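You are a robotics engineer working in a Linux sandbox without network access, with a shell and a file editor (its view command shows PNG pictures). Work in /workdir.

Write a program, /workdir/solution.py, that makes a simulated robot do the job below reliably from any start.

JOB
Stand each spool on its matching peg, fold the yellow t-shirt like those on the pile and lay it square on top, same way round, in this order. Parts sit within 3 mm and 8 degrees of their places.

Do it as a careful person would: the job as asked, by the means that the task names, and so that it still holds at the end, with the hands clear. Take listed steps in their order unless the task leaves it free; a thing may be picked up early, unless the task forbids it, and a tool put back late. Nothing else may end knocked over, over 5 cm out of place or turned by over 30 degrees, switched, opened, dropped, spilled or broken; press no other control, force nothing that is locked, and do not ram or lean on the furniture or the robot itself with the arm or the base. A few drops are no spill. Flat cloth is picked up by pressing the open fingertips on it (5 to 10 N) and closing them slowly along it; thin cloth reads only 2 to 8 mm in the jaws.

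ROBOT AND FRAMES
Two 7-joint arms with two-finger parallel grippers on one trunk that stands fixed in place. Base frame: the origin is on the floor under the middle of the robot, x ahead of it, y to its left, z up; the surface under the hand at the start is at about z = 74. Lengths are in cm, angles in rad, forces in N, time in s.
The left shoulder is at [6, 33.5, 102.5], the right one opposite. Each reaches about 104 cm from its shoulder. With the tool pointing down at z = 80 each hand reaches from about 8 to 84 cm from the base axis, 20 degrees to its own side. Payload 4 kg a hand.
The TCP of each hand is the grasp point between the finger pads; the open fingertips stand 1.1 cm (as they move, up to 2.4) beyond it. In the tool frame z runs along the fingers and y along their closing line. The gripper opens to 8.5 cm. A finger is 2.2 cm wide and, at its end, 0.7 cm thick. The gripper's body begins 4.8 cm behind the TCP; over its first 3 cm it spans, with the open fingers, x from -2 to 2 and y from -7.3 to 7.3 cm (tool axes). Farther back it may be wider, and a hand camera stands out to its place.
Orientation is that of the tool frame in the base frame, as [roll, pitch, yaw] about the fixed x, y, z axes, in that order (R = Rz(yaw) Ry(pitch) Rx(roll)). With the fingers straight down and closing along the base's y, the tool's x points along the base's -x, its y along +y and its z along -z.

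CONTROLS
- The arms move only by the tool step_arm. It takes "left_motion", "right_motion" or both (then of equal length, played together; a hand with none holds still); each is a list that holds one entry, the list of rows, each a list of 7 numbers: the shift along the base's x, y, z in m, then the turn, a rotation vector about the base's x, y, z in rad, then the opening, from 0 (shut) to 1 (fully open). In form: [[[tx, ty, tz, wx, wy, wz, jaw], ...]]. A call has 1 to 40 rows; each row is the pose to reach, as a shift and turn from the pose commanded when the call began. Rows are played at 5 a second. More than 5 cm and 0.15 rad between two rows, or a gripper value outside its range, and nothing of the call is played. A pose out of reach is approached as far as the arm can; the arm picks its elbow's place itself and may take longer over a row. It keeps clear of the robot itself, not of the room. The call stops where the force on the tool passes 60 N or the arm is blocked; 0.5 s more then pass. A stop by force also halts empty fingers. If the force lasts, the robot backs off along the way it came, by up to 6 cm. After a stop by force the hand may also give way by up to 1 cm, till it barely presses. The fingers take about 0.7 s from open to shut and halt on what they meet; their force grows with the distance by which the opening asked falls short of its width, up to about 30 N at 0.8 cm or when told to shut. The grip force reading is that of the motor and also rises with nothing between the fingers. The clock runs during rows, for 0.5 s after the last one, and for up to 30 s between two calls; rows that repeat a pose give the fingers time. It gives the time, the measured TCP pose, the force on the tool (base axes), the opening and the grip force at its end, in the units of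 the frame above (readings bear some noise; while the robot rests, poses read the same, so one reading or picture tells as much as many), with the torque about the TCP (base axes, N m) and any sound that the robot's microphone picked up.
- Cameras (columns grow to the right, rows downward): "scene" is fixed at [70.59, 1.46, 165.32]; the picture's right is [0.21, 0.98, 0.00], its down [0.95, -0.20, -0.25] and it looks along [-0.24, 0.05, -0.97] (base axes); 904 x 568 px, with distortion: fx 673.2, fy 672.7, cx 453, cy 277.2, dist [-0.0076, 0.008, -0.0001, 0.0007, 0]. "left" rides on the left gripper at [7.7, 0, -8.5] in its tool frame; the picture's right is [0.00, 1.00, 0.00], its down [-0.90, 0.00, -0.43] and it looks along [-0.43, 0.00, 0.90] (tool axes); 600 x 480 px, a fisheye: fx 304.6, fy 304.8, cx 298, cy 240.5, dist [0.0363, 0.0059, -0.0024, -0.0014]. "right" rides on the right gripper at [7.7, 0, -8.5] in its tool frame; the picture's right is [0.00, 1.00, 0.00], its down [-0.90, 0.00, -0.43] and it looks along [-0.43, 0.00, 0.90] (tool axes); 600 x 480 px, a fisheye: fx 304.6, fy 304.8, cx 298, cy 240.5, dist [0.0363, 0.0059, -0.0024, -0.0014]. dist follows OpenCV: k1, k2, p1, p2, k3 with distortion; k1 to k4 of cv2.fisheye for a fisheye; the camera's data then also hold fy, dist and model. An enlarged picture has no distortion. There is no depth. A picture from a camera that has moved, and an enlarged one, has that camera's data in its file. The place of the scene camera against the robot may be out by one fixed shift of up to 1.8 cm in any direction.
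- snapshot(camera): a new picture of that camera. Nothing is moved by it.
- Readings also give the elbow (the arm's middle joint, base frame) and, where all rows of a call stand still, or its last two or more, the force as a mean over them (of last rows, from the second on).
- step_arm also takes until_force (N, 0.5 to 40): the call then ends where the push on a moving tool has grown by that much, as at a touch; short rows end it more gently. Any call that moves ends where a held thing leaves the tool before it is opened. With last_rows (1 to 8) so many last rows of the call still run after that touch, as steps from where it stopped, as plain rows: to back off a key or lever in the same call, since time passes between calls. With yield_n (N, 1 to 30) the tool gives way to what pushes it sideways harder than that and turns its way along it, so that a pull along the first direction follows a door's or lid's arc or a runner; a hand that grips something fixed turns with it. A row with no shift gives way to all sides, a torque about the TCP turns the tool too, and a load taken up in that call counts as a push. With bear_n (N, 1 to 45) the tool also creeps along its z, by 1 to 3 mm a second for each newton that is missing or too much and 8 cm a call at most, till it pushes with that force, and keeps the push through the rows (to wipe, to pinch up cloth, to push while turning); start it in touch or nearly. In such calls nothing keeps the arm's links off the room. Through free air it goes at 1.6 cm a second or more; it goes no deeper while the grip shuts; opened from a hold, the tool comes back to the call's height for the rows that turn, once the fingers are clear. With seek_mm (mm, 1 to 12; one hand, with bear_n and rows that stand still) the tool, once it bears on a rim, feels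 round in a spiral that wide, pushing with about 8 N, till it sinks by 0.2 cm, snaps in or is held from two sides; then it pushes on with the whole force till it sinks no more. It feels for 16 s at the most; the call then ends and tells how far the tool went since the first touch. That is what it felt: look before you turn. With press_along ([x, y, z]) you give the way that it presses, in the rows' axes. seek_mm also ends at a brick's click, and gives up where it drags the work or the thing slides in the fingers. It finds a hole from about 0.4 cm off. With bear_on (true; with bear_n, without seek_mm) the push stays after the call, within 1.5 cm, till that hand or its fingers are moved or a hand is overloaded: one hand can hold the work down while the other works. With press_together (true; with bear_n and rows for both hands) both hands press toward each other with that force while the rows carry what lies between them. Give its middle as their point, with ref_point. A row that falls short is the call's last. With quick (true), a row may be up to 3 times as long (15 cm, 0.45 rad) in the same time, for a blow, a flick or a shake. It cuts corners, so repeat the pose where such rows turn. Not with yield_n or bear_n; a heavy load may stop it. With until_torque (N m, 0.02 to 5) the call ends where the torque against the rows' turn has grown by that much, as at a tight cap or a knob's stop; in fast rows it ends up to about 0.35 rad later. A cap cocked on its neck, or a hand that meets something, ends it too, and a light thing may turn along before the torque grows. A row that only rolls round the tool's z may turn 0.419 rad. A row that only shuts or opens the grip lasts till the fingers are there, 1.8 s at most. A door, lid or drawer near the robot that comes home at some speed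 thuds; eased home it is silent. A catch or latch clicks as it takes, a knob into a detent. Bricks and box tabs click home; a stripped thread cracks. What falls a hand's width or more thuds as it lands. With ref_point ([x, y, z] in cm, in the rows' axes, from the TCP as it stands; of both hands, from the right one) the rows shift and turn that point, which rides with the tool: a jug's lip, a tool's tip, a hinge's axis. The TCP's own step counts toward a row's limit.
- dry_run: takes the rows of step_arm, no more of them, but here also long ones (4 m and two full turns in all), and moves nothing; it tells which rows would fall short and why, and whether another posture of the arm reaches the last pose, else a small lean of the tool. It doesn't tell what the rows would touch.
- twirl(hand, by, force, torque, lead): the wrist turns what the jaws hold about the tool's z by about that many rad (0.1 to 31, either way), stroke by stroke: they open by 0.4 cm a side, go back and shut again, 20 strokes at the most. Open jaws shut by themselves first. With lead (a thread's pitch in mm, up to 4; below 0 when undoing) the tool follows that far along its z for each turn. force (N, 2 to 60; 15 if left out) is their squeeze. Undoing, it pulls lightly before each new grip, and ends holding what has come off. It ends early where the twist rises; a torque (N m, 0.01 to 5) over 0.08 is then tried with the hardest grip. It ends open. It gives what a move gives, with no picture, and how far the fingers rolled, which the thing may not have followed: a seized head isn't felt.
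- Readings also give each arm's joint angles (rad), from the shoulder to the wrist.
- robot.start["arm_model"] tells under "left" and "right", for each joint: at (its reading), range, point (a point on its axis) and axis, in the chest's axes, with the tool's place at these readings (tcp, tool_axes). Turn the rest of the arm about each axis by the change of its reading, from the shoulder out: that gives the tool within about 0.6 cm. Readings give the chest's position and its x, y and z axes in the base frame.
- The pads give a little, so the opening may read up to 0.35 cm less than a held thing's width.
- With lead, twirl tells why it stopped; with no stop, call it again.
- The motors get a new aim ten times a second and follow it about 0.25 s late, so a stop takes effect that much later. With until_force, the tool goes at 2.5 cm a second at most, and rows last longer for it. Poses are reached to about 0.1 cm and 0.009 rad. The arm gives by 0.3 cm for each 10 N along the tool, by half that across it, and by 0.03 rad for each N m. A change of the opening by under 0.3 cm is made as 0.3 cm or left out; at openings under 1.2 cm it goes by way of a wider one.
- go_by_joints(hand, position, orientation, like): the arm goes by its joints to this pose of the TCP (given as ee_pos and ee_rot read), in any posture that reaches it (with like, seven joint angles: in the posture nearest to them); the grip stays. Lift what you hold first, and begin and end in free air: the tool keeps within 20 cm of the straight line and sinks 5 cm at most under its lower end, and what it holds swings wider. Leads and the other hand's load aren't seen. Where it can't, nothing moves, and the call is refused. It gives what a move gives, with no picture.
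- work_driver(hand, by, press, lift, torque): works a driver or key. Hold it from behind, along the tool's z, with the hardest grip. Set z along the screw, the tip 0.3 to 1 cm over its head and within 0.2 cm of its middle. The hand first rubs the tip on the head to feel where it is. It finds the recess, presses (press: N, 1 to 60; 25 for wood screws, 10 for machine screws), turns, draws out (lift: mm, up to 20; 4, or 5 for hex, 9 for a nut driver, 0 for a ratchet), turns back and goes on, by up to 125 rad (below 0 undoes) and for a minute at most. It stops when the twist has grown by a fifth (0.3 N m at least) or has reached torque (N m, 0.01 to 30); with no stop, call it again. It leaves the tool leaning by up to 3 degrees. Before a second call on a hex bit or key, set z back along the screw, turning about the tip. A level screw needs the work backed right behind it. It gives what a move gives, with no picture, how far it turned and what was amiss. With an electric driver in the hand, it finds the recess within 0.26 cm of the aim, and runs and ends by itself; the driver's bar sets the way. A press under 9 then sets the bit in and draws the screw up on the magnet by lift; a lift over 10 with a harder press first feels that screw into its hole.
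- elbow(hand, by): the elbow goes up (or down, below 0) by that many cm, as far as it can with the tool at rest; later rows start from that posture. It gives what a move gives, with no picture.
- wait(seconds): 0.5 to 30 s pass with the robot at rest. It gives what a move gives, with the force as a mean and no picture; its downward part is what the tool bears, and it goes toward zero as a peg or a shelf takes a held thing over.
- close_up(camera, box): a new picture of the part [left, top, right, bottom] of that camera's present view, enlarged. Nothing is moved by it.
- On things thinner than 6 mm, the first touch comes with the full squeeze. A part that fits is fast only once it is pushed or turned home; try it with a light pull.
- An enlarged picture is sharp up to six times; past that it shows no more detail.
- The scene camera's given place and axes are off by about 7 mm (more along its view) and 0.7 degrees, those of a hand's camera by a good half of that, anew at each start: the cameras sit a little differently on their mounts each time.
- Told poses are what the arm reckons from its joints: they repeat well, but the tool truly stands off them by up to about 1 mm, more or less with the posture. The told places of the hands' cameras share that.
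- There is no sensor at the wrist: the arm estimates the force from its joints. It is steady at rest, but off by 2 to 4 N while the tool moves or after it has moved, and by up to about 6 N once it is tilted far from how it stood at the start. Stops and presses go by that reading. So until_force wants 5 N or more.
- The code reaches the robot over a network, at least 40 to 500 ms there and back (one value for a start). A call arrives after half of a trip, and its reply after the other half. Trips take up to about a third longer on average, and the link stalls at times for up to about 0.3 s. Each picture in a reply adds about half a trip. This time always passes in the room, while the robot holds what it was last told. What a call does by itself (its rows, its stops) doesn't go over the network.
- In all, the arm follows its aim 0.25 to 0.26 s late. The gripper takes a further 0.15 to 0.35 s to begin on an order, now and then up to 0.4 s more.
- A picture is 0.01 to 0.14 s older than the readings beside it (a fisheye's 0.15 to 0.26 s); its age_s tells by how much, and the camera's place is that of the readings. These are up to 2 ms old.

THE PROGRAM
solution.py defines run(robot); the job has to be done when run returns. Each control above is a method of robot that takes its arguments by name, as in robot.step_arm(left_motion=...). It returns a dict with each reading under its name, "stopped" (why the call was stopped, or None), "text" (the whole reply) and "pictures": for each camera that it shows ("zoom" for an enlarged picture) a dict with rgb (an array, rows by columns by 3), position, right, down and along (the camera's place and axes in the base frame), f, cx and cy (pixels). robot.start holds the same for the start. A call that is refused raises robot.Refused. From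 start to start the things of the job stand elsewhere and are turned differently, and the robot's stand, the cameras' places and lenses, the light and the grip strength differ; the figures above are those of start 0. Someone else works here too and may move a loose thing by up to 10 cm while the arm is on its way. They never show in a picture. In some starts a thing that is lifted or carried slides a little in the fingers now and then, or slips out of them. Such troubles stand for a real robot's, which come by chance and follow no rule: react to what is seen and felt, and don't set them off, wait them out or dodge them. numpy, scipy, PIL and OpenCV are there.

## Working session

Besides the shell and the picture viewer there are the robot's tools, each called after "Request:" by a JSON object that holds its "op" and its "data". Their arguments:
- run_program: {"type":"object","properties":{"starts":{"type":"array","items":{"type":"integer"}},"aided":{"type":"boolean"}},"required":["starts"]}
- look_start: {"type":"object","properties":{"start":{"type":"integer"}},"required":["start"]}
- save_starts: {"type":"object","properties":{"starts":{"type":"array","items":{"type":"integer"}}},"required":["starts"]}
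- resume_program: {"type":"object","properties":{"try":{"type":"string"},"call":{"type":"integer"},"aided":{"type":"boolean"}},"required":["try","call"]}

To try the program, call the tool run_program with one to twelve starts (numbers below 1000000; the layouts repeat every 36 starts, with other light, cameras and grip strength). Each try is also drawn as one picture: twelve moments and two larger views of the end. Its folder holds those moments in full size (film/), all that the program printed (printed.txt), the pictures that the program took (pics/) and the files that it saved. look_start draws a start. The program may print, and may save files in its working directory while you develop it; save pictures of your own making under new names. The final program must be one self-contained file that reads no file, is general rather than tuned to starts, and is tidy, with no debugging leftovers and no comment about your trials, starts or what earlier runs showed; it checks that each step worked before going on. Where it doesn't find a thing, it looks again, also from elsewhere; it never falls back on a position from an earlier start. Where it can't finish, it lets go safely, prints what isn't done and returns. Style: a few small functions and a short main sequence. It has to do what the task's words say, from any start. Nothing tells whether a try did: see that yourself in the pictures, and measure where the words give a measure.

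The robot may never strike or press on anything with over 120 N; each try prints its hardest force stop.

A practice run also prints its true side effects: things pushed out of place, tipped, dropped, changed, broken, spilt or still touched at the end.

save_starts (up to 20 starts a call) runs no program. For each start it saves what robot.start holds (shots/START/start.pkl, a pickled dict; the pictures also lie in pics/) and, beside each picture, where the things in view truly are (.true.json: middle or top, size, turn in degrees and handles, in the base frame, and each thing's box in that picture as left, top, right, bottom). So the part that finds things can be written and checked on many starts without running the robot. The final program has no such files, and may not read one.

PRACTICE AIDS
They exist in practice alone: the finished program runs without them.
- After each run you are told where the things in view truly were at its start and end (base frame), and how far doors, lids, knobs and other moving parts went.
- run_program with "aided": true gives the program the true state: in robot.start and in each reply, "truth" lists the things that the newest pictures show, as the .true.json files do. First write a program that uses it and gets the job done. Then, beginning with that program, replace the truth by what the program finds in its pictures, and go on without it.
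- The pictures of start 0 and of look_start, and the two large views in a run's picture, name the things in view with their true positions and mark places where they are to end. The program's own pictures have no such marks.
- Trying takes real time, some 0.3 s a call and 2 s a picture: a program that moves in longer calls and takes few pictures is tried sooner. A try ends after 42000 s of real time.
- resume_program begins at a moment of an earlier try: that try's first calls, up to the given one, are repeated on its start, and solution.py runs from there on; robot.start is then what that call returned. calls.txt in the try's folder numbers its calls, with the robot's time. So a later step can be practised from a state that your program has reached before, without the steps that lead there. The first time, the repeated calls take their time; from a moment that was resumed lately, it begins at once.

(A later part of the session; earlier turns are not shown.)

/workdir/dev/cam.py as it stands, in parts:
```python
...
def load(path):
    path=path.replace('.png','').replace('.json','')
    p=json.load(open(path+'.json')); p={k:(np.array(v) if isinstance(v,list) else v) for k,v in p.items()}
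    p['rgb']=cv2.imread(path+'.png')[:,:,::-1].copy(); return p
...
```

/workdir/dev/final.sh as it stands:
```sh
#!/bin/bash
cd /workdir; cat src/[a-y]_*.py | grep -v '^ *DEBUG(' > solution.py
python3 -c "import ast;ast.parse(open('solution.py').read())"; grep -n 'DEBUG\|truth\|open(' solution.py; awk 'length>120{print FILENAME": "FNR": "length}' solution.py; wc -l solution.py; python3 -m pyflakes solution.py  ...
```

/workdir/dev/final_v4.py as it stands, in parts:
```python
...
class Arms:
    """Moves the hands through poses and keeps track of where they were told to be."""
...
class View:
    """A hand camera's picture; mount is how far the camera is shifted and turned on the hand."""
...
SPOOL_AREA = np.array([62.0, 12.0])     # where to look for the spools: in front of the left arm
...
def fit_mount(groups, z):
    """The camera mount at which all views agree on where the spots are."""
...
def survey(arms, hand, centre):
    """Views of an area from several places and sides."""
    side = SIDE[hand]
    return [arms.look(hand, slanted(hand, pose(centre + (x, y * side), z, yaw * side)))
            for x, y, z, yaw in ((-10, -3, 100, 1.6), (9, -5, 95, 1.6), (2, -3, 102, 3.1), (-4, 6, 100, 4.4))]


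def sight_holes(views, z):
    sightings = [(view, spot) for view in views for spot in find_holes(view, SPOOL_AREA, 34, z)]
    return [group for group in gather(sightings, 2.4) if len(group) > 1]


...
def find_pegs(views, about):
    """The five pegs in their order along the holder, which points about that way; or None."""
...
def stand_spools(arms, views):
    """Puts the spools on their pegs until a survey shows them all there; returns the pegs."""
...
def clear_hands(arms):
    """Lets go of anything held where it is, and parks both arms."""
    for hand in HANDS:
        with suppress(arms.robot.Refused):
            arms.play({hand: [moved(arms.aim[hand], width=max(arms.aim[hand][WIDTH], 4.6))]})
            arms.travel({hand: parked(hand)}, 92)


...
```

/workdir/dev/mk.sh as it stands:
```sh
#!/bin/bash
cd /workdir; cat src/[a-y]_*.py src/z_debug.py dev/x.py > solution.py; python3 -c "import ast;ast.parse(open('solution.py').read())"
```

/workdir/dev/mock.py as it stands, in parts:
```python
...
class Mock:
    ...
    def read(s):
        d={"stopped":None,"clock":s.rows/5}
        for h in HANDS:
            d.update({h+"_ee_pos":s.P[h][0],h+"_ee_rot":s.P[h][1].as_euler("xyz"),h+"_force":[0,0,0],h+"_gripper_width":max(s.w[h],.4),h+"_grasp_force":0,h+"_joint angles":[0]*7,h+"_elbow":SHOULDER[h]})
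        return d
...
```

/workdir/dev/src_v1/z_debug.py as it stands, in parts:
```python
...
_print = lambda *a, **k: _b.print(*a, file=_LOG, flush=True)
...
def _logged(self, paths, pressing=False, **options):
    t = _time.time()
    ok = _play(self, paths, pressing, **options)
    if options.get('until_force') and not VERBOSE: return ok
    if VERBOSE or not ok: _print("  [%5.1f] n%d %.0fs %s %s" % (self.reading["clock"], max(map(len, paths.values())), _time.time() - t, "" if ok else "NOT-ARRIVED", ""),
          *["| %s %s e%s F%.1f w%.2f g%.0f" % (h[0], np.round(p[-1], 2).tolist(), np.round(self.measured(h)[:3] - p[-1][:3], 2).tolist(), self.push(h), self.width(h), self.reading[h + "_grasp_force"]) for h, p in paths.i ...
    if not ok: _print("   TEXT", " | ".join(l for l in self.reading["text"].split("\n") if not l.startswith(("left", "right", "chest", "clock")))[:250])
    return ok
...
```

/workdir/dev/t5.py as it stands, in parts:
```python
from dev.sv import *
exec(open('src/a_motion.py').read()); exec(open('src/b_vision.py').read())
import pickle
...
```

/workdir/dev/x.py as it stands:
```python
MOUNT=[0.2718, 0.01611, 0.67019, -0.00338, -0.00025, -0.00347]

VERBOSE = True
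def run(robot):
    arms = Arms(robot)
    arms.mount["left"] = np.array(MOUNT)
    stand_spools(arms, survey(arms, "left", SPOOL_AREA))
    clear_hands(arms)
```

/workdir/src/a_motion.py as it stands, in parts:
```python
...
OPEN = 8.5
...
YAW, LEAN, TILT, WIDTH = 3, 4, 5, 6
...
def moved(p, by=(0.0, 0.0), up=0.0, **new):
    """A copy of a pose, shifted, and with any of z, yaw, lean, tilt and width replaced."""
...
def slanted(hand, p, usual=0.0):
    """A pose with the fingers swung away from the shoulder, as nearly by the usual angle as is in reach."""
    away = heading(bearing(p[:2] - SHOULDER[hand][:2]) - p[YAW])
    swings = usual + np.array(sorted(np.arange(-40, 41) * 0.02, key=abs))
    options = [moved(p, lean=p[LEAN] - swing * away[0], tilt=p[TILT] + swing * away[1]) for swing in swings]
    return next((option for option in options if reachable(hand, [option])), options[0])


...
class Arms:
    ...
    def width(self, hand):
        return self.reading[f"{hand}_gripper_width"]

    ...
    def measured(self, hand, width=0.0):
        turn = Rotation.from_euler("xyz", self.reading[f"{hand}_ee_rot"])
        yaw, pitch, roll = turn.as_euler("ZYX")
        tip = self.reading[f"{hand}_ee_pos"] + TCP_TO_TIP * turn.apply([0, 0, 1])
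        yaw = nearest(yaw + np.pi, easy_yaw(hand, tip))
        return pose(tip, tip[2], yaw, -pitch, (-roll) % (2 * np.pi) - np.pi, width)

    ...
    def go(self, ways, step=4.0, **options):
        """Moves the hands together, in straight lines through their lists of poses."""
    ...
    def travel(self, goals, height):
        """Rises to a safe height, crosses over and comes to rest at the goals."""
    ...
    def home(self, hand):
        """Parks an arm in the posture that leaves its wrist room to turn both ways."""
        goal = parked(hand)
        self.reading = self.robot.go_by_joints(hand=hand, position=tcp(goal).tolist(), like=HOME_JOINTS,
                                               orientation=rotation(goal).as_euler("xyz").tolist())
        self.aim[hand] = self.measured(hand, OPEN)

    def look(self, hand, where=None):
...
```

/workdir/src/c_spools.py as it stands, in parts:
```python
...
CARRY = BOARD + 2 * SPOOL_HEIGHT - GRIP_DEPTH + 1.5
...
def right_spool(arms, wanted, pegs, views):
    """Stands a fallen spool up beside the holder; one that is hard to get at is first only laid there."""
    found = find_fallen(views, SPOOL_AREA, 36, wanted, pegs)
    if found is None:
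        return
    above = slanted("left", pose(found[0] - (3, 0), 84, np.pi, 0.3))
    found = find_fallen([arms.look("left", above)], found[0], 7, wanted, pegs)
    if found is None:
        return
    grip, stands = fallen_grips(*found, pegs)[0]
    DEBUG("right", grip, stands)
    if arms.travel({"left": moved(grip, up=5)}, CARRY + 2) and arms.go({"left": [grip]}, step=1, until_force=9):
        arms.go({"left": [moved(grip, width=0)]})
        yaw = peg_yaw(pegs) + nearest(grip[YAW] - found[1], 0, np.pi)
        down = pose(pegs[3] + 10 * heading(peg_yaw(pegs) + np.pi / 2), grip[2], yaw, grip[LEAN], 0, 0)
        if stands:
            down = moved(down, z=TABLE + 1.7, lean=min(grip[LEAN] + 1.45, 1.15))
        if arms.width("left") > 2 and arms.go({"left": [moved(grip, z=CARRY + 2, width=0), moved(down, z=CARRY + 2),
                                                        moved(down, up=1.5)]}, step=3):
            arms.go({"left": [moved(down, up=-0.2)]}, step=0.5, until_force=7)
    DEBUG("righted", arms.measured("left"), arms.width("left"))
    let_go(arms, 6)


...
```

```bash
cd /workdir; cp dev/final_v4.py solution.py; cut -c1-260 runs/071_*/log.txt
```

```text
  [200.9] n16 5s   | l [52.0, 9.0, 100.0, 1.6, 0.0, 0.0, 8.5] e[0.07, -0.02, 0.05] F1.3 w8.51 g0
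  [204.5] n10 4s   | l [71.0, 7.0, 95.0, 1.6, 0.04, -0.09, 8.5] e[0.01, -0.02, 0.02] F0.2 w8.51 g0
  [208.8] n14 5s   | l [64.0, 9.0, 102.0, 3.1, 0.0, 0.0, 8.5] e[0.03, -0.04, 0.06] F0.4 w8.51 g0
  [213.2] n14 5s   | l [58.0, 18.0, 100.0, 4.4, 0.0, 0.0, 8.5] e[0.06, -0.04, 0.04] F1.0 w8.51 g0
match [0.21, 0.44, 0.72, 0.07] [79.6, 79.6, 79.6, 79.6]
  [219.0] n14 6s   | l [78.79, 14.65, 82.0, 2.89, 0.2, 0.0, 4.6] e[0.03, 0.02, 0.04] F-0.5 w4.59 g0
  [220.8] n1 2s   | l [78.82, 14.63, 81.0, 2.89, 0.2, 0.0, 4.6] e[-0.03, -0.08, 0.09] F0.3 w4.59 g0
  [223.5] n5 3s   | l [78.82, 14.63, 76.5, 2.89, 0.2, 0.0, 4.6] e[0.03, -0.08, 0.04] F0.4 w4.55 g0
  [225.6] n1 5s   | l [78.82, 14.63, 76.5, 2.89, 0.2, 0.0, 0.0] e[0.07, -0.07, 0.07] F0.7 w2.89 g26
  [227.2] n3 5s   | l [78.82, 14.63, 82.0, 2.89, 0.2, 0.0, 0.0] e[0.01, -0.08, 0.03] F0.7 w2.89 g26
pick 1 [78.32, 14.78] [78.35, 14.75] 2.89 0.2 2.89
  [229.5] n7 6s   | l [59.89, 14.75, 82.0, 3.14, 0.2, 0.0, 0.0] e[0.05, -0.04, 0.06] F0.9 w2.89 g26
hole off [0.01, -0.02] peg [64.56, 14.68]
  [231.8] n3 4s   | l [65.09, 14.67, 82.0, 3.14, 0.2, 0.0, 0.0] e[0.04, 0.0, 0.05] F0.2 w2.89 g26
  [233.1] n2 3s   | l [65.09, 14.67, 80.4, 3.14, 0.2, 0.0, 0.0] e[0.03, -0.04, 0.01] F0.3 w2.89 g26
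  [235.8] n9 7s   | l [65.09, 14.67, 76.3, 3.14, 0.2, 0.0, 0.0] e[0.05, -0.11, 0.26] F4.8 w2.89 g26
seat [0.0, 0.0] 0.06 2.89
  [237.8] n1 5s   | l [65.09, 14.67, 76.3, 3.14, 0.2, 0.0, 4.6] e[0.05, -0.1, 0.26] F0.2 w4.55 g0
  [239.3] n3 2s   | l [65.09, 14.67, 82.0, 3.14, 0.2, 0.0, 4.6] e[0.01, -0.03, 0.08] F-0.2 w4.55 g0
  [243.2] n15 5s   | l [52.0, 9.0, 100.0, 1.6, 0.0, 0.0, 8.5] e[0.02, -0.1, 0.07] F-0.3 w8.47 g0
  [246.7] n10 4s   | l [71.0, 7.0, 95.0, 1.6, 0.04, -0.09, 8.5] e[-0.0, -0.02, -0.02] F0.3 w8.47 g0
  [251.0] n14 5s   | l [64.0, 9.0, 102.0, 3.1, 0.0, 0.0, 8.5] e[-0.01, -0.03, 0.02] F0.8 w8.47 g0
  [255.4] n14 5s   | l [58.0, 18.0, 100.0, 4.4, 0.0, 0.0, 8.5] e[0.05, -0.01, 0.06] F0.5 w8.47 g0
match [0.22, 0.46, 0.72, 0.08] [79.6, 79.6, 79.6, 79.6]
fallen 4 0.37 [56.25, 17.5] 67.5
  [265.5] n26 11s   | l [50.75, 11.73, 100.0, 1.6, 0.0, 0.0, 8.5] e[0.02, -0.07, 0.03] F-0.6 w8.47 g0
  [269.0] n10 4s   | l [69.75, 9.73, 95.0, 1.6, 0.02, -0.04, 8.5] e[0.03, -0.04, -0.02] F0.2 w8.47 g0
  [273.4] n14 5s   | l [62.75, 11.73, 102.0, 3.1, 0.0, 0.0, 8.5] e[0.05, -0.09, 0.05] F-0.5 w8.47 g0
  [277.6] n14 5s   | l [56.75, 20.73, 100.0, 4.4, 0.0, 0.0, 8.5] e[0.03, -0.02, 0.09] F-0.5 w8.47 g0
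match [0.26, 0.47, 0.73, 0.06] [79.6, 79.6, 79.6, 79.6]
fallen 4 0.43 [56.0, 17.62] 72.0
  [286.7] n26 10s   | l [48.08, 4.46, 100.0, 1.6, 0.0, 0.0, 8.5] e[0.08, -0.04, 0.07] F1.3 w8.47 g0
  [292.5] n10 4s   | l [67.08, 2.46, 95.0, 1.6, 0.03, -0.05, 8.5] e[-0.0, -0.09, 0.05] F1.0 w8.47 g0
  [296.9] n14 5s   | l [60.08, 4.46, 102.0, 3.1, 0.0, 0.0, 8.5] e[0.1, -0.04, 0.04] F0.1 w8.47 g0
  [301.3] n14 5s   | l [54.08, 13.46, 100.0, 4.4, 0.0, 0.0, 8.5] e[-0.01, -0.0, 0.06] F1.2 w8.47 g0
match [0.21, 0.45, 0.72, 0.07] [79.7, 79.7, 79.7, 79.7]
fallen 4 0.35 [56.5, 17.0] 40.5
  [311.0] n26 11s   | l [52.0, 9.0, 100.0, 1.6, 0.0, 0.0, 8.5] e[0.04, -0.0, 0.03] F0.5 w8.47 g0
  [314.5] n10 4s   | l [71.0, 7.0, 95.0, 1.6, 0.04, -0.09, 8.5] e[0.01, -0.03, 0.03] F-1.2 w8.47 g0
  [318.8] n14 5s   | l [64.0, 9.0, 102.0, 3.1, 0.0, 0.0, 8.5] e[-0.03, -0.05, 0.09] F0.6 w8.47 g0
  [323.2] n14 5s   | l [58.0, 18.0, 100.0, 4.4, 0.0, 0.0, 8.5] e[0.03, -0.04, 0.07] F1.2 w8.47 g0
match [0.21, 0.46, 0.72, 0.07] [79.6, 79.7, 79.7, 79.7]
fallen 4 0.38 [56.12, 17.5] 67.5
  [333.5] n26 12s   | l [51.56, 11.97, 100.0, 1.6, 0.0, 0.0, 8.5] e[0.05, -0.05, 0.07] F0.6 w8.47 g0
  [337.1] n10 4s   | l [70.56, 9.97, 95.0, 1.6, 0.02, -0.06, 8.5] e[-0.02, -0.02, 0.06] F0.5 w8.47 g0
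  [341.4] n14 5s   | l [63.56, 11.97, 102.0, 3.1, 0.0, 0.0, 8.5] e[0.07, -0.05, 0.06] F0.4 w8.47 g0
  [345.8] n14 5s   | l [57.56, 20.97, 100.0, 4.4, 0.0, 0.0, 8.5] e[0.04, -0.06, 0.05] F0.3 w8.47 g0
match [0.27, 0.47, 0.72, 0.08] [79.6, 79.6, 79.6, 79.6]
fallen 4 0.42 [56.12, 17.62] 72.0
  [355.8] n26 11s   | l [46.97, 5.74, 100.0, 1.6, 0.0, 0.0, 8.5] e[0.04, -0.09, 0.1] F-0.4 w8.47 g0
  [359.3] n10 4s   | l [65.97, 3.74, 95.0, 1.6, 0.0, 0.0, 8.5] e[-0.03, -0.06, 0.04] F0.2 w8.47 g0
  [363.6] n14 4s   | l [58.97, 5.74, 102.0, 3.1, 0.0, 0.0, 8.5] e[-0.02, -0.07, 0.1] F-0.6 w8.47 g0
  [368.0] n14 5s   | l [52.97, 14.74, 100.0, 4.4, 0.0, 0.0, 8.5] e[0.03, -0.02, 0.09] F1.7 w8.47 g0
match [0.2, 0.45, 0.72, 0.07] [79.7, 79.7, 79.7, 79.7]
fallen 4 0.37 [56.38, 17.0] 36.0
  [377.3] n26 10s   | l [52.0, 9.0, 100.0, 1.6, 0.0, 0.0, 8.5] e[0.09, -0.08, 0.08] F1.4 w8.47 g0
  [380.9] n10 4s   | l [71.0, 7.0, 95.0, 1.6, 0.04, -0.09, 8.5] e[0.04, -0.03, 0.02] F0.2 w8.47 g0
  [385.2] n14 5s   | l [64.0, 9.0, 102.0, 3.1, 0.0, 0.0, 8.5] e[0.0, 0.01, 0.11] F0.1 w8.47 g0
  [389.6] n14 5s   | l [58.0, 18.0, 100.0, 4.4, 0.0, 0.0, 8.5] e[-0.02, -0.02, 0.05] F0.9 w8.47 g0
match [0.22, 0.46, 0.72, 0.07] [79.7, 79.7, 79.7, 79.7]
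fallen 4 0.37 [56.38, 17.38] 67.5
  [399.3] n26 11s   | l [52.41, 11.97, 100.0, 1.6, 0.0, 0.0, 8.5] e[-0.01, -0.07, 0.06] F0.4 w8.47 g0
  [405.1] n10 4s   | l [71.41, 9.97, 95.0, 1.6, 0.03, -0.07, 8.5] e[0.04, -0.12, 0.05] F1.5 w8.47 g0
  [409.4] n14 5s   | l [64.41, 11.97, 102.0, 3.1, 0.0, 0.0, 8.5] e[0.02, -0.08, 0.03] F0.4 w8.47 g0
  [413.7] n14 5s   | l [58.41, 20.97, 100.0, 4.4, 0.0, 0.0, 8.5] e[0.04, -0.03, 0.07] F-0.4 w8.47 g0
match [0.28, 0.47, 0.72, 0.08] [79.6, 79.6, 79.6, 79.6]
fallen 4 0.43 [56.12, 17.62] 72.0
  [423.2] n26 11s   | l [46.25, 7.27, 100.0, 1.6, 0.0, 0.0, 8.5] e[0.01, -0.08, 0.02] F-0.3 w8.47 g0
  [426.9] n10 5s   | l [65.25, 5.27, 95.0, 1.6, 0.0, 0.0, 8.5] e[0.0, -0.1, 0.05] F0.9 w8.47 g0
  [431.2] n14 5s   | l [58.25, 7.27, 102.0, 3.1, 0.0, 0.0, 8.5] e[0.01, -0.06, 0.07] F-0.3 w8.47 g0
  [435.5] n14 5s   | l [52.25, 16.27, 100.0, 4.4, 0.0, 0.0, 8.5] e[0.06, -0.03, 0.06] F0.5 w8.47 g0
match [0.19, 0.45, 0.73, 0.08] [79.6, 79.7, 79.6, 79.7]
fallen 4 0.35 [56.25, 17.0] 36.0
  [445.2] n26 11s   | l [52.0, 9.0, 100.0, 1.6, 0.0, 0.0, 8.5] e[0.03, -0.04, -0.02] F1.0 w8.47 g0
  [448.8] n10 5s   | l [71.0, 7.0, 95.0, 1.6, 0.04, -0.09, 8.5] e[0.04, -0.11, 0.01] F2.4 w8.47 g0
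  [453.2] n14 5s   | l [64.0, 9.0, 102.0, 3.1, 0.0, 0.0, 8.5] e[0.05, 0.01, 0.07] F-0.1 w8.47 g0
  [457.5] n14 5s   | l [58.0, 18.0, 100.0, 4.4, 0.0, 0.0, 8.5] e[0.02, -0.02, 0.09] F0.4 w8.47 g0
```

```bash
cd /workdir; cat > dev/t38.py <<'E'
import sys,glob
from dev.cam import load
exec(open("/workdir/dev/final_v4.py").read())
d="/workdir/data/"+sys.argv[1]
P=[load(f) for f in sorted(glob.glob(d+"/*_left.png"))[1:5]]
G=sight_holes([View(p,np.zeros(6)) for p in P],78.); mount=fit_mount(G,78.); V=[View(p,mount) for p in P]
T=[disc_tint(V,peg).round(3).tolist() for peg in find_pegs(V,0.)]
open("/workdir/dev/x.py","w").write("MOUNT=%r\nTINTS=iter(np.array(%r))\n"%(mount.round(5).tolist(),T)+'''
VERBOSE = True
def disc_tint(views, peg): return next(TINTS)
def run(robot):
    arms = Arms(robot)
    arms.mount["left"] = np.array(MOUNT)
    stand_spools(arms, survey(arms, "left", SPOOL_AREA))
    clear_hands(arms)
''')
print(T)
E
dev/py dev/t38.py 070_start4055; dev/mk.sh
```

```text
[[0.7609999775886536, 0.032999999821186066], [0.08900000154972076, 0.06199999898672104], [-0.47099998593330383, -0.39500001072883606], [0.718999981880188, 0.3659999966621399], [-0.23100000619888306, 0.42100000381469727]]
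```

Request:
{"op": "resume_program", "data": {"try": "070_start4055", "call": 89}}

```text
start 4055: the program ran to its end; ended at 399 s after 82 calls; force stops 0; side effects: none; picture: runs/072_start4055/film.png
truly, at the start (base frame, cm): red spool middle [58.6, -4.7, 76.0], turned 122.0 degrees; white spool middle [55.9, 5.2, 76.0], turned -102.0 degrees; blue spool middle [60.1, 21.8, 76.0], turned -160.0 degrees; orange spool middle [71.5, 3.4, 76.0], turned -176.0 degrees; green spool middle [62.5, 1.6, 76.0], turned 98.0 degrees; yellow t-shirt middle [72.5, -25.0, 74.2], its own corners (two of the hem, then the upper outer ends) [[52.0, -40.0, 74.2], [52.0, -9.9, 74.3], [82.6, -1.9, 74.3], [82.6, -48.0, 74.3]], the middle of its top edge [90.5, -25.0, 74.2], 100% lying open; spool holder middle [69.0, 14.5, 76.3], turned 0.0 degrees
truly, at the end (base frame, cm): red spool middle [59.9, 14.6, 77.6], turned 157.0 degrees; white spool middle [64.4, 14.6, 77.6], turned -179.0 degrees; blue spool middle [69.1, 14.6, 77.6], turned -125.0 degrees; orange spool middle [73.6, 14.6, 77.6], turned -150.0 degrees; green spool middle [78.3, 14.7, 77.6], turned 127.0 degrees; yellow t-shirt middle [72.5, -25.0, 74.2], its own corners (two of the hem, then the upper outer ends) [[52.0, -40.0, 74.2], [52.0, -9.9, 74.3], [82.6, -1.9, 74.3], [82.6, -48.0, 74.3]], the middle of its top edge [90.5, -25.0, 74.2], 100% lying open; spool holder middle [69.0, 14.6, 76.3], turned 0.0 degrees
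```

```bash
cd /workdir; cp dev/final_v4.py solution.py; grep -v ', 8.5\] e' runs/072_*/log.txt | cut -c1-260 | head -70
```

```text
match [0.03, 0.01, 0.04, 0.05] [79.6, 79.6, 79.6, 79.6]
fallen 4 0.78 [55.62, 17.75] 67.5
fallen 1 1.4 [55.62, 17.62] 67.5
right [55.62, 17.62, 74.65, 2.75, 0.0, 0.0, 5.6] False
  [224.2] n7 3s   | l [55.62, 17.62, 79.65, 2.75, 0.0, 0.0, 5.6] e[-0.0, -0.04, -0.06] F0.6 w5.62 g0
  [227.1] n5 3s   | l [55.62, 17.62, 74.65, 2.75, 0.0, 0.0, 5.6] e[0.01, -0.06, 0.01] F1.4 w5.62 g0
  [229.4] n1 5s   | l [55.62, 17.62, 74.65, 2.75, 0.0, 0.0, 0.0] e[0.06, -0.02, 0.04] F1.4 w4.00 g26
  [233.2] n16 16s NOT-ARRIVED  | l [73.6, 4.75, 76.15, 1.57, 0.0, 0.0, 0.0] e[-1.04, 0.7, 7.88] F-0.6 w4.00 g26
   TEXT 
righted [72.56, 5.45, 84.03, 1.64, 0.0, -0.0, 0.0] 4.0
  [235.0] n1 4s   | l [72.56, 5.45, 84.03, 1.64, 0.0, -0.0, 6.0] e[0.0, 0.02, -0.02] F-0.5 w6.07 g0
  [236.1] n1 1s   | l [72.56, 5.45, 84.03, 1.64, 0.0, -0.0, 6.0] e[0.0, 0.02, -0.03] F-0.5 w6.07 g0
match [0.03, 0.01, 0.03, 0.04] [79.6, 79.6, 79.6, 79.6]
fallen 4 1.17 [72.75, 5.5] 4.5
fallen 1 1.48 [72.62, 5.5] 4.5
right [72.82, 5.52, 74.67, 0.08, -0.25, 0.0, 4.5] True
  [267.0] n27 9s   | l [72.82, 5.52, 79.67, 0.08, -0.25, 0.0, 4.5] e[-0.07, 0.02, -0.04] F0.3 w4.44 g0
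  [269.9] n5 4s   | l [72.82, 5.52, 74.67, 0.08, -0.25, 0.0, 4.5] e[-0.03, -0.02, -0.03] F2.7 w4.44 g0
  [272.1] n1 3s   | l [72.82, 5.52, 74.67, 0.08, -0.25, 0.0, 0.0] e[-0.01, 0.0, 0.01] F2.7 w3.00 g26
  [274.9] n32 6s NOT-ARRIVED  | l [73.6, 4.75, 77.2, 3.14, 1.15, 0.0, 0.0] e[-0.86, 0.68, 6.76] F1.0 w3.00 g25
   TEXT 
righted [72.74, 5.43, 83.96, 0.63, -0.0, -0.01, 0.0] 3.0
  [276.6] n1 3s   | l [72.74, 5.43, 83.96, 0.63, -0.0, -0.01, 6.0] e[0.03, 0.05, -0.03] F1.2 w5.96 g0
  [277.7] n1 1s   | l [72.74, 5.43, 83.96, 0.63, -0.0, -0.01, 6.0] e[0.02, 0.05, -0.03] F1.2 w5.96 g0
match [0.07, 0.01, 0.04, 0.04] [79.6, 79.6, 79.6, 79.6]
fallen 4 1.07 [68.38, 5.12] 175.5
fallen 1 1.43 [68.25, 5.12] 175.5
right [68.45, 5.11, 74.67, -0.08, -0.25, 0.0, 4.5] True
  [309.1] n31 10s   | l [68.45, 5.11, 79.67, -0.08, -0.25, 0.0, 4.5] e[-0.05, 0.03, 0.01] F0.1 w4.62 g0
  [312.1] n5 4s   | l [68.45, 5.11, 74.67, -0.08, -0.25, 0.0, 4.5] e[0.04, 0.01, -0.08] F1.1 w4.62 g0
  [314.3] n1 4s   | l [68.45, 5.11, 74.67, -0.08, -0.25, 0.0, 0.0] e[0.05, 0.02, -0.04] F1.3 w3.00 g26
  [322.1] n34 16s   | l [73.6, 4.75, 77.2, 3.14, 1.15, 0.0, 0.0] e[0.08, 0.01, 0.03] F1.3 w3.00 g25
  [323.8] n4 4s   | l [73.6, 4.75, 75.5, 3.14, 1.15, 0.0, 0.0] e[0.09, 0.02, 0.37] F4.4 w3.00 g26
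righted [73.69, 4.77, 75.87, 3.14, 1.16, -0.01, 0.0] 3.0
  [325.8] n1 3s   | l [73.69, 4.77, 75.87, 3.14, 1.16, -0.01, 6.0] e[0.0, -0.0, -0.01] F0.2 w6.07 g0
  [327.5] n4 2s   | l [73.69, 4.77, 82.0, 3.14, 1.16, -0.01, 6.0] e[-0.04, 0.05, -0.33] F0.1 w6.07 g0
match [0.01, 0.02, 0.01, 0.04, 0.04] [79.6, 79.7, 79.7, 78.0, 79.7]
  [351.4] n18 9s   | l [73.05, 4.72, 82.0, 2.74, 0.2, 0.0, 4.6] e[-0.05, -0.08, -0.05] F0.4 w4.55 g0
  [353.1] n1 2s   | l [73.08, 4.66, 81.0, 2.74, 0.2, 0.0, 4.6] e[-0.02, -0.05, 0.01] F0.4 w4.55 g0
  [356.4] n7 4s   | l [73.08, 4.66, 74.9, 2.74, 0.2, 0.0, 4.6] e[0.0, 0.01, -0.05] F1.1 w4.55 g0
  [358.7] n1 4s   | l [73.08, 4.66, 74.9, 2.74, 0.2, 0.0, 0.0] e[0.0, 0.01, -0.0] F0.6 w2.85 g26
  [360.6] n4 6s   | l [73.08, 4.66, 82.0, 2.74, 0.2, 0.0, 0.0] e[-0.01, -0.05, -0.04] F0.1 w2.85 g26
pick 1 [72.61, 4.91] [72.63, 4.85] 2.74 0.2 2.85
  [362.8] n6 5s   | l [60.14, 14.75, 82.0, 3.14, 0.2, 0.0, 0.0] e[-0.01, 0.0, -0.09] F0.4 w2.85 g26
hole off [0.08, 0.02] peg [64.56, 14.67]
  [364.9] n3 4s   | l [64.95, 14.66, 82.0, 3.14, 0.2, 0.0, 0.0] e[0.02, -0.0, -0.06] F-0.4 w2.85 g26
  [366.3] n2 3s   | l [64.95, 14.66, 80.4, 3.14, 0.2, 0.0, 0.0] e[-0.01, -0.03, -0.06] F-0.2 w2.85 g26
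  [369.0] n9 7s   | l [64.95, 14.66, 76.3, 3.14, 0.2, 0.0, 0.0] e[0.01, -0.01, 0.19] F4.8 w2.85 g26
seat [0.0, 0.0] -0.01 2.85
  [370.5] n1 5s   | l [64.95, 14.66, 76.3, 3.14, 0.2, 0.0, 4.6] e[-0.01, -0.03, -0.05] F0.8 w4.59 g0
  [372.0] n3 2s   | l [64.95, 14.66, 82.0, 3.14, 0.2, 0.0, 4.6] e[-0.01, 0.0, -0.05] F-1.7 w4.55 g0
match [0.03, 0.01, 0.01, 0.03, 0.04] [79.6, 79.6, 79.6, 79.6, 79.6]
  [396.2] n1 1s   | r [46.02, -29.01, 101.96, -3.14, 0.0, 0.0, 8.51] e[-0.01, -0.01, 0.01] F1.0 w8.51 g0
```

```bash
cd /workdir; md5sum solution.py dev/final_v4.py; python3 - <<'E'
s=open("src/z_debug.py").read()
a=s.index('    if not ok: _print("   TEXT"'); b=s.index("\n",a)
s=s[:a]+'    if not ok: _print("   STOPPED", self.reading["stopped"], "TEXT", self.reading["text"].replace("\\n", " | ")[:1200])'+s[b:]
open("src/z_debug.py","w").write(s)
E
dev/mk.sh; cat dev/x.py | head -12; sed -n '99,104p' runs/072_start4055/calls.txt; grep -c . runs/072_start4055/calls.txt; grep -n "229.4\|233.2" runs/072_start4055/calls.txt
```

```text
1c1ebe3283a01a4d106f96e1a219719b  solution.py
1c1ebe3283a01a4d106f96e1a219719b  dev/final_v4.py
MOUNT=[0.2718, 0.01611, 0.67019, -0.00338, -0.00025, -0.00347]
TINTS=iter(np.array([[0.7609999775886536, 0.032999999821186066], [0.08900000154972076, 0.06199999898672104], [-0.47099998593330383, -0.39500001072883606], [0.718999981880188, 0.3659999966621399], [-0.23100000619888306, 0.42100000381469727]]))

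VERBOSE = True
def disc_tint(views, peg): return next(TINTS)
def run(robot):
    arms = Arms(robot)
    arms.mount["left"] = np.array(MOUNT)
    stand_spools(arms, survey(arms, "left", SPOOL_AREA))
    clear_hands(arms)
99 221.6 s snapshot
100 224.2 s step_arm
101 227.1 s step_arm
102 229.4 s step_arm
103 233.2 s step_arm
104 235.0 s step_arm
171
102:102 229.4 s step_arm
103:103 233.2 s step_arm
```

Request:
{"op": "resume_program", "data": {"try": "070_start4055", "call": 89}}

```text
start 4055: the program ran to its end; ended at 305 s after 49 calls; force stops 0; side effects: none; picture: runs/073_start4055/film.png
truly, at the start (base frame, cm): red spool middle [58.6, -4.7, 76.0], turned 122.0 degrees; white spool middle [55.9, 5.2, 76.0], turned -102.0 degrees; blue spool middle [60.1, 21.8, 76.0], turned -160.0 degrees; orange spool middle [71.5, 3.4, 76.0], turned -176.0 degrees; green spool middle [62.5, 1.6, 76.0], turned 98.0 degrees; yellow t-shirt middle [72.5, -25.0, 74.2], its own corners (two of the hem, then the upper outer ends) [[52.0, -40.0, 74.2], [52.0, -9.9, 74.3], [82.6, -1.9, 74.3], [82.6, -48.0, 74.3]], the middle of its top edge [90.5, -25.0, 74.2], 100% lying open; spool holder middle [69.0, 14.5, 76.3], turned 0.0 degrees
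truly, at the end (base frame, cm): red spool middle [59.9, 14.7, 77.6], turned 157.0 degrees; white spool middle [64.5, 14.6, 77.6], turned -80.0 degrees; blue spool middle [69.1, 14.7, 77.6], turned -125.0 degrees; orange spool middle [73.6, 14.7, 77.6], turned -150.0 degrees; green spool middle [78.3, 14.7, 77.6], turned 127.0 degrees; yellow t-shirt middle [72.5, -25.0, 74.2], its own corners (two of the hem, then the upper outer ends) [[52.0, -40.0, 74.2], [52.0, -9.9, 74.3], [82.6, -1.9, 74.3], [82.6, -48.0, 74.3]], the middle of its top edge [90.5, -25.0, 74.2], 100% lying open; spool holder middle [69.1, 14.6, 76.3], turned 0.0 degrees
```

```bash
cd /workdir; cp dev/final_v4.py solution.py; grep -h -B1 -A1 'STOPPED' runs/073_*/log.txt | cut -c1-1400
```

```text
  [233.2] n16 15s NOT-ARRIVED  | l [73.6, 4.75, 76.15, 1.57, 0.0, 0.0, 0.0] e[-1.1, 0.68, 7.87] F-0.6 w4.03 g26
   STOPPED None TEXT clock: 233.2 | left_ee_pos: [72.5, 5.43, 86.37] | left_ee_rot: [-3.14, 0.002, -1.503] | left_force: [-0.6, -2.8, -0.6] | left_torque: [0.2, -0.21, -0.1] | left_gripper_width: 4.03 | left_grasp_force: 26.2 | left_joint angles: [0.384, 1.36, -0.531, 0.044, 0.529, 1.742, 1.096] | left_elbow: [44.3, 18.18, 111.6] | left hand out of reach, approached as far as the arm can: row 13 (row 13: joint 4 at its end (1 is at the shoulder); short by 1.3 cm and 0.07 rad) | right_ee_pos: [46.01, -29.0, 104.32] | right_ee_rot: [3.138, -0.003, -0.002] | right_force: [0.9, -0.9, 0.3] | right_torque: [0.37, -0.02, -0.2] | right_gripper_width: 8.51 | right_grasp_force: 0.0 | right_joint angles: [-0.339, 0.284, -0.579, 1.583, 0.164, 1.319, -0.265] | right_elbow: [16.6, -37.41, 143.0] | left joints allow a turn about the tool's z of: [1.92, -4.014] | chest position: [-0.0, -0.0, 102.47] | chest axes: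 [[1.0, 0.0, 0.0], [0.0, 1.0, 0.0], [0.0, 0.0, 1.0]]
righted [72.5, 5.43, 84.02, 1.64, -0.0, -0.0, 0.0] 4.03
```

```bash
cd /workdir; cat > dev/e.py <<'E'
from dev.sub import sub
sub('c_spools.py','''        if arms.width("left") > 2 and arms.go({"left": [moved(grip, z=CARRY + 2, width=0), moved(down, z=CARRY + 2),
                                                        moved(down, up=1.5)]}, step=3):
            arms.go({"left": [moved(down, up=-0.2)]}, step=0.5, until_force=7)
''','''        if arms.width("left") > 2:
            arms.travel({"left": slanted("left", moved(down, up=1.5))}, CARRY + 2)
            arms.go({"left": [moved(arms.aim["left"], z=down[2] - 0.2)]}, step=0.5, until_force=7)
''')
sub('a_motion.py','''        self.aim[hand] = self.measured(hand, OPEN)
''','''        self.aim[hand] = self.measured(hand, self.aim[hand][WIDTH])
''')
E
dev/py dev/e.py; dev/py dev/t38.py 070_start4055 >/dev/null; dev/mk.sh
```

```text
(no output)
```

Request:
{"op": "resume_program", "data": {"try": "070_start4055", "call": 89}}

```text
start 4055: the program ran to its end; ended at 361 s after 69 calls; force stops 0; side effects: none; picture: runs/074_start4055/film.png
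truly, at the start (base frame, cm): red spool middle [58.6, -4.7, 76.0], turned 122.0 degrees; white spool middle [55.9, 5.2, 76.0], turned -102.0 degrees; blue spool middle [60.1, 21.8, 76.0], turned -160.0 degrees; orange spool middle [71.5, 3.4, 76.0], turned -176.0 degrees; green spool middle [62.5, 1.6, 76.0], turned 98.0 degrees; yellow t-shirt middle [72.5, -25.0, 74.2], its own corners (two of the hem, then the upper outer ends) [[52.0, -40.0, 74.2], [52.0, -9.9, 74.3], [82.6, -1.9, 74.3], [82.6, -48.0, 74.3]], the middle of its top edge [90.5, -25.0, 74.2], 100% lying open; spool holder middle [69.0, 14.5, 76.3], turned 0.0 degrees
truly, at the end (base frame, cm): red spool middle [59.9, 14.6, 77.6], turned 157.0 degrees; white spool middle [64.4, 14.6, 77.6], turned 5.0 degrees; blue spool middle [69.1, 14.6, 77.6], turned -125.0 degrees; orange spool middle [73.6, 14.6, 77.6], turned -150.0 degrees; green spool middle [78.3, 14.7, 77.6], turned 127.0 degrees; yellow t-shirt middle [72.5, -25.0, 74.2], its own corners (two of the hem, then the upper outer ends) [[52.0, -40.0, 74.2], [52.0, -9.9, 74.3], [82.6, -1.9, 74.3], [82.6, -48.0, 74.3]], the middle of its top edge [90.5, -25.0, 74.2], 100% lying open; spool holder middle [69.0, 14.6, 76.3], turned 0.0 degrees
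```

Request:
{"op": "resume_program", "data": {"try": "072_start4055", "call": 105}}

```text
start 4055: the program ran to its end; ended at 392 s after 66 calls; force stops 0; side effects: none; picture: runs/075_start4055/film.png
truly, at the start (base frame, cm): red spool middle [58.6, -4.7, 76.0], turned 122.0 degrees; white spool middle [55.9, 5.2, 76.0], turned -102.0 degrees; blue spool middle [60.1, 21.8, 76.0], turned -160.0 degrees; orange spool middle [71.5, 3.4, 76.0], turned -176.0 degrees; green spool middle [62.5, 1.6, 76.0], turned 98.0 degrees; yellow t-shirt middle [72.5, -25.0, 74.2], its own corners (two of the hem, then the upper outer ends) [[52.0, -40.0, 74.2], [52.0, -9.9, 74.3], [82.6, -1.9, 74.3], [82.6, -48.0, 74.3]], the middle of its top edge [90.5, -25.0, 74.2], 100% lying open; spool holder middle [69.0, 14.5, 76.3], turned 0.0 degrees
truly, at the end (base frame, cm): red spool middle [59.9, 14.6, 77.6], turned 157.0 degrees; white spool middle [64.5, 14.6, 77.6], turned 0.0 degrees; blue spool middle [69.1, 14.6, 77.6], turned -125.0 degrees; orange spool middle [73.6, 14.6, 77.6], turned -150.0 degrees; green spool middle [78.3, 14.7, 77.6], turned 127.0 degrees; yellow t-shirt middle [72.5, -25.0, 74.2], its own corners (two of the hem, then the upper outer ends) [[52.0, -40.0, 74.2], [52.0, -9.9, 74.3], [82.6, -1.9, 74.3], [82.6, -48.0, 74.3]], the middle of its top edge [90.5, -25.0, 74.2], 100% lying open; spool holder middle [69.1, 14.6, 76.3], turned 0.0 degrees
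```

```bash
cd /workdir; for n in 074 075; do echo == $n; grep -v ', 8.5\] e' runs/${n}_*/log.txt | cut -c1-170 | awk '/^pick/{print; exit} {print}'; done; dev/py dev/t38.py 066_start3033 >/dev/null; dev/mk.sh
```

```text
== 074
match [0.02, 0.01, 0.04, 0.05] [79.6, 79.6, 79.6, 79.6]
fallen 4 0.79 [55.62, 17.75] 67.5
fallen 1 1.4 [55.62, 17.62] 67.5
right [55.62, 17.62, 74.65, 2.75, 0.0, 0.0, 5.6] False
  [224.4] n7 3s   | l [55.62, 17.62, 79.65, 2.75, 0.0, 0.0, 5.6] e[0.01, -0.09, 0.02] F0.5 w5.62 g0
  [227.3] n5 4s   | l [55.62, 17.62, 74.65, 2.75, 0.0, 0.0, 5.6] e[-0.03, -0.03, 0.06] F1.4 w5.62 g0
  [229.5] n1 5s   | l [55.62, 17.62, 74.65, 2.75, 0.0, 0.0, 0.0] e[-0.02, -0.03, 0.06] F1.5 w4.00 g25
  [231.3] n17 4s NOT-ARRIVED  | l [73.6, 4.75, 76.15, 1.57, 0.02, -0.06, 0.0] e[-16.76, 11.94, 7.91] F0.0 w2.96 g0
   STOPPED stopped in row 4 (left hand): the held thing left the tool; the commanded pose is now the measured one TEXT clock: 231.3 | left_ee_pos: [56.84, 16.69, 86.41] |
  [236.2] n16 7s   | l [73.6, 4.75, 76.15, 1.57, 0.02, -0.06, 0.0] e[0.01, 0.01, 0.06] F-1.1 w0.00 g21
  [237.8] n4 3s   | l [73.6, 4.75, 74.45, 1.57, 0.02, -0.06, 0.0] e[-0.01, 0.02, 0.06] F1.6 w0.00 g22
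righted [73.59, 4.77, 74.51, 1.57, 0.03, -0.06, 0.0] 0.0
  [240.5] n1 3s   | l [73.6, 4.75, 74.45, 1.57, 0.02, -0.06, 6.0] e[-0.01, 0.01, -0.04] F1.1 w6.03 g0
  [242.3] n4 2s   | l [73.6, 4.75, 82.0, 1.57, 0.02, -0.06, 6.0] e[0.02, 0.06, 0.08] F0.7 w6.03 g0
match [0.03, 0.01, 0.03, 0.04] [79.6, 79.6, 79.6, 79.6]
fallen 4 1.13 [51.25, 21.38] 36.0
fallen 1 1.53 [51.38, 21.38] 36.0
right [51.21, 21.26, 74.67, 3.77, -0.25, 0.0, 4.5] True
  [268.8] n11 4s   | l [51.21, 21.26, 79.67, 3.77, -0.25, 0.0, 4.5] e[-0.01, 0.01, -0.0] F1.0 w4.48 g0
  [271.7] n5 4s   | l [51.21, 21.26, 74.67, 3.77, -0.25, 0.0, 4.5] e[-0.02, 0.01, -0.01] F0.7 w4.48 g0
  [273.2] n1 2s   | l [51.21, 21.26, 74.67, 3.77, -0.25, 0.0, 0.0] e[-0.02, 0.01, -0.0] F0.7 w3.00 g26
  [278.2] n17 10s   | l [73.6, 4.75, 77.2, 3.14, 1.15, 0.0, 0.0] e[-0.02, -0.04, -0.01] F0.3 w3.00 g26
  [279.9] n4 3s   | l [73.6, 4.75, 75.5, 3.14, 1.15, 0.0, 0.0] e[0.02, 0.03, 0.44] F6.4 w3.00 g26
righted [73.62, 4.78, 75.94, 3.14, 1.15, -0.0, 0.0] 3.0
  [282.0] n1 4s   | l [73.62, 4.78, 75.94, 3.14, 1.15, -0.0, 6.0] e[-0.01, 0.01, 0.0] F1.1 w6.07 g0
  [283.8] n4 2s   | l [73.62, 4.78, 82.0, 3.14, 1.15, -0.0, 6.0] e[0.02, -0.0, -0.39] F0.6 w6.07 g0
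match [0.07, 0.02, 0.01, 0.04, 0.04] [79.6, 78.0, 79.6, 79.6, 79.6]
  [313.6] n18 8s   | l [73.05, 4.67, 82.0, 2.74, 0.2, 0.0, 4.6] e[-0.05, -0.02, -0.04] F-0.5 w4.59 g0
  [315.6] n1 2s   | l [73.13, 4.65, 81.0, 2.74, 0.2, 0.0, 4.6] e[-0.01, -0.01, -0.01] F0.9 w4.59 g0
  [318.9] n7 4s   | l [73.13, 4.65, 74.9, 2.74, 0.2, 0.0, 4.6] e[-0.06, -0.02, -0.04] F1.1 w4.55 g0
  [321.0] n1 3s   | l [73.13, 4.65, 74.9, 2.74, 0.2, 0.0, 0.0] e[-0.05, -0.02, -0.03] F1.3 w2.92 g26
  [322.7] n4 4s   | l [73.13, 4.65, 82.0, 2.74, 0.2, 0.0, 0.0] e[-0.06, -0.1, -0.0] F0.6 w2.92 g25
pick 1 [72.6, 4.86] [72.68, 4.84] 2.74 0.2 2.92
== 075
match [0.04, 0.01, 0.03, 0.04] [79.6, 79.6, 79.6, 79.6]
fallen 4 1.14 [72.75, 1.88] 4.5
fallen 1 1.49 [72.62, 1.88] 175.5
right [72.82, 1.86, 74.67, -0.08, -0.25, 0.0, 4.5] True
  [267.2] n31 10s   | l [72.82, 1.86, 79.67, -0.08, -0.25, 0.0, 4.5] e[0.05, -0.04, -0.06] F0.4 w4.48 g0
  [270.3] n5 5s   | l [72.82, 1.86, 74.67, -0.08, -0.25, 0.0, 4.5] e[-0.05, 0.01, 0.02] F1.0 w4.48 g0
  [272.3] n1 3s   | l [72.82, 1.86, 74.67, -0.08, -0.25, 0.0, 0.0] e[-0.03, -0.01, 0.07] F0.7 w3.00 g26
  [280.2] n35 18s   | l [73.6, 4.75, 77.2, 3.14, 1.15, 0.0, 0.0] e[0.02, -0.05, 0.12] F1.0 w3.00 g26
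  [282.1] n4 4s NOT-ARRIVED  | l [73.6, 4.75, 75.5, 3.14, 1.15, 0.0, 0.0] e[0.03, 0.0, 0.78] F1.5 w3.00 g26
   STOPPED stopped in row 4 (left hand): the force on the tool changed by as much as was asked; the commanded pose now lies on the row's line, as far along as the tool go
righted [73.63, 4.75, 76.28, 3.14, 1.16, 0.0, 0.0] 3.0
  [283.8] n1 4s   | l [73.63, 4.75, 76.28, 3.14, 1.16, 0.0, 6.0] e[-0.01, -0.01, 0.0] F0.7 w5.99 g0
  [285.5] n3 2s   | l [73.63, 4.75, 82.0, 3.14, 1.16, 0.0, 6.0] e[-0.07, 0.01, -0.03] F-0.5 w5.96 g0
match [0.04, 0.01, 0.01, 0.03, 0.05] [79.7, 78.0, 79.7, 79.6, 79.7]
  [309.7] n18 9s   | l [72.97, 4.55, 82.0, 2.73, 0.2, 0.0, 4.6] e[-0.06, 0.01, 0.0] F-0.2 w4.51 g0
  [311.4] n1 2s   | l [73.02, 4.53, 81.0, 2.73, 0.2, 0.0, 4.6] e[-0.07, -0.02, -0.04] F0.6 w4.51 g0
  [314.8] n7 4s   | l [73.02, 4.53, 74.9, 2.73, 0.2, 0.0, 4.6] e[-0.08, -0.04, -0.04] F0.3 w4.51 g0
  [316.8] n1 4s   | l [73.02, 4.53, 74.9, 2.73, 0.2, 0.0, 0.0] e[-0.08, -0.03, -0.03] F0.3 w2.92 g26
  [318.6] n4 3s NOT-ARRIVED  | l [73.02, 4.53, 82.0, 2.73, 0.2, 0.0, 0.0] e[-0.04, -0.0, -0.11] F0.3 w0.00 g21
   STOPPED stopped in row 4 (left hand): the held thing left the tool; the commanded pose is now the measured one TEXT clock: 318.6 | left_ee_pos: [72.56, 4.7, 84.2] | le
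pick 1 [72.53, 4.74] None 2.73 0.2 0.0
```

Request:
{"op": "resume_program", "data": {"try": "066_start3033", "call": 82}}

```text
start 3033: the program ran to its end; ended at 311 s after 88 calls; force stops 0; side effects: none; picture: runs/076_start3033/film.png
truly, at the start (base frame, cm): red spool middle [60.2, 20.0, 76.0], turned -47.0 degrees; white spool middle [67.5, 16.1, 76.0], turned -125.0 degrees; blue spool middle [52.6, 21.6, 76.0], turned -113.0 degrees; orange spool middle [70.3, 21.6, 76.0], turned 89.0 degrees; green spool middle [48.2, 15.5, 76.0], turned 17.0 degrees; yellow t-shirt middle [67.5, -10.0, 74.2], its own corners (two of the hem, then the upper outer ends) [[47.0, -25.0, 74.2], [47.0, 5.1, 74.3], [77.6, 13.1, 74.3], [77.6, -33.0, 74.3]], the middle of its top edge [85.5, -10.0, 74.2], 100% lying open; spool holder middle [64.0, 29.5, 76.3], turned 0.0 degrees
truly, at the end (base frame, cm): red spool middle [55.1, 29.6, 77.6], turned -75.0 degrees; white spool middle [59.7, 29.6, 77.6], turned -108.0 degrees; blue spool middle [64.3, 29.5, 77.6], turned -99.0 degrees; orange spool middle [68.9, 29.6, 77.6], turned 72.0 degrees; green spool middle [73.4, 29.6, 77.6], turned 38.0 degrees; yellow t-shirt middle [67.5, -10.0, 74.2], its own corners (two of the hem, then the upper outer ends) [[47.0, -25.0, 74.2], [47.0, 5.1, 74.3], [77.6, 13.1, 74.3], [77.6, -33.0, 74.3]], the middle of its top edge [85.5, -10.0, 74.2], 100% lying open; folded green t-shirt middle [57.7, -45.1, 77.0], turned -97.0 degrees; spool holder middle [64.3, 29.6, 76.3], turned 0.0 degrees; folded blue t-shirt middle [58.2, -44.7, 75.0], turned -100.0 degrees
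```

```bash
cd /workdir; dev/final.sh; grep -v ', 8.5\] e' runs/076_*/log.txt | cut -c1-170 | awk '/^pick/{print; exit} {print}'; grep -c STOPPED runs/07[456]_*/log.txt
```

```text
1091 solution.py
python3.13: No module named pyflakes
match [0.02, 0.02, 0.04, 0.05] [79.4, 79.4, 79.6, 79.7]
fallen 4 1.23 [59.62, 22.25] 153.0
fallen 1 1.64 [59.62, 22.12] 148.5
right [59.46, 22.23, 74.67, 2.59, -0.25, 0.0, 4.5] True
  [167.0] n11 4s   | l [59.46, 22.23, 79.67, 2.59, -0.25, 0.0, 4.5] e[0.03, -0.09, 0.04] F-0.6 w4.52 g0
  [169.6] n5 3s   | l [59.46, 22.23, 74.67, 2.59, -0.25, 0.0, 4.5] e[-0.05, -0.03, 0.06] F1.8 w4.52 g0
  [171.3] n1 3s   | l [59.46, 22.23, 74.67, 2.59, -0.25, 0.0, 0.0] e[-0.03, -0.05, 0.08] F2.0 w3.01 g27
  [175.4] n17 9s   | l [68.85, 19.5, 77.2, 3.14, 1.15, 0.0, 0.0] e[-0.0, -0.07, 0.02] F-0.7 w3.01 g26
  [177.2] n4 4s NOT-ARRIVED  | l [68.85, 19.5, 75.5, 3.14, 1.15, 0.0, 0.0] e[0.03, -0.07, 0.44] F0.3 w3.01 g27
   STOPPED stopped in row 4 (left hand): the force on the tool changed by as much as was asked; the commanded pose now lies on the row's line, as far along as the tool go
righted [68.88, 19.43, 75.94, 3.14, 1.16, -0.01, 0.0] 3.01
  [178.6] n1 2s   | l [68.88, 19.43, 75.94, 3.14, 1.16, -0.01, 6.0] e[-0.01, -0.01, -0.02] F-0.2 w6.08 g0
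  [179.9] n4 2s   | l [68.88, 19.43, 82.0, 3.14, 1.16, -0.01, 6.0] e[-0.03, -0.02, 0.01] F0.6 w6.08 g0
match [0.02, 0.01, 0.02, 0.04, 0.04] [78.0, 79.5, 79.5, 79.6, 79.7]
  [202.1] n14 7s   | l [68.19, 19.41, 82.0, 2.92, 0.2, 0.0, 4.6] e[-0.04, 0.03, 0.02] F1.4 w4.61 g0
  [203.0] n1 1s   | l [68.06, 19.46, 81.0, 2.92, 0.2, 0.0, 4.6] e[-0.06, 0.02, -0.02] F1.1 w4.61 g0
  [206.0] n7 4s   | l [68.06, 19.46, 74.9, 2.92, 0.2, 0.0, 4.6] e[-0.03, 0.05, -0.03] F0.2 w4.61 g0
  [207.7] n1 3s   | l [68.06, 19.46, 74.9, 2.92, 0.2, 0.0, 0.0] e[-0.05, 0.04, -0.02] F0.3 w2.88 g27
  [209.1] n4 4s   | l [68.06, 19.46, 82.0, 2.92, 0.2, 0.0, 0.0] e[-0.05, 0.03, -0.03] F-0.9 w2.88 g27
pick 0 [67.71, 19.52] [67.59, 19.56] 2.92 0.2 2.88
runs/074_start4055/log.txt:1
runs/075_start4055/log.txt:2
runs/076_start3033/log.txt:2
```

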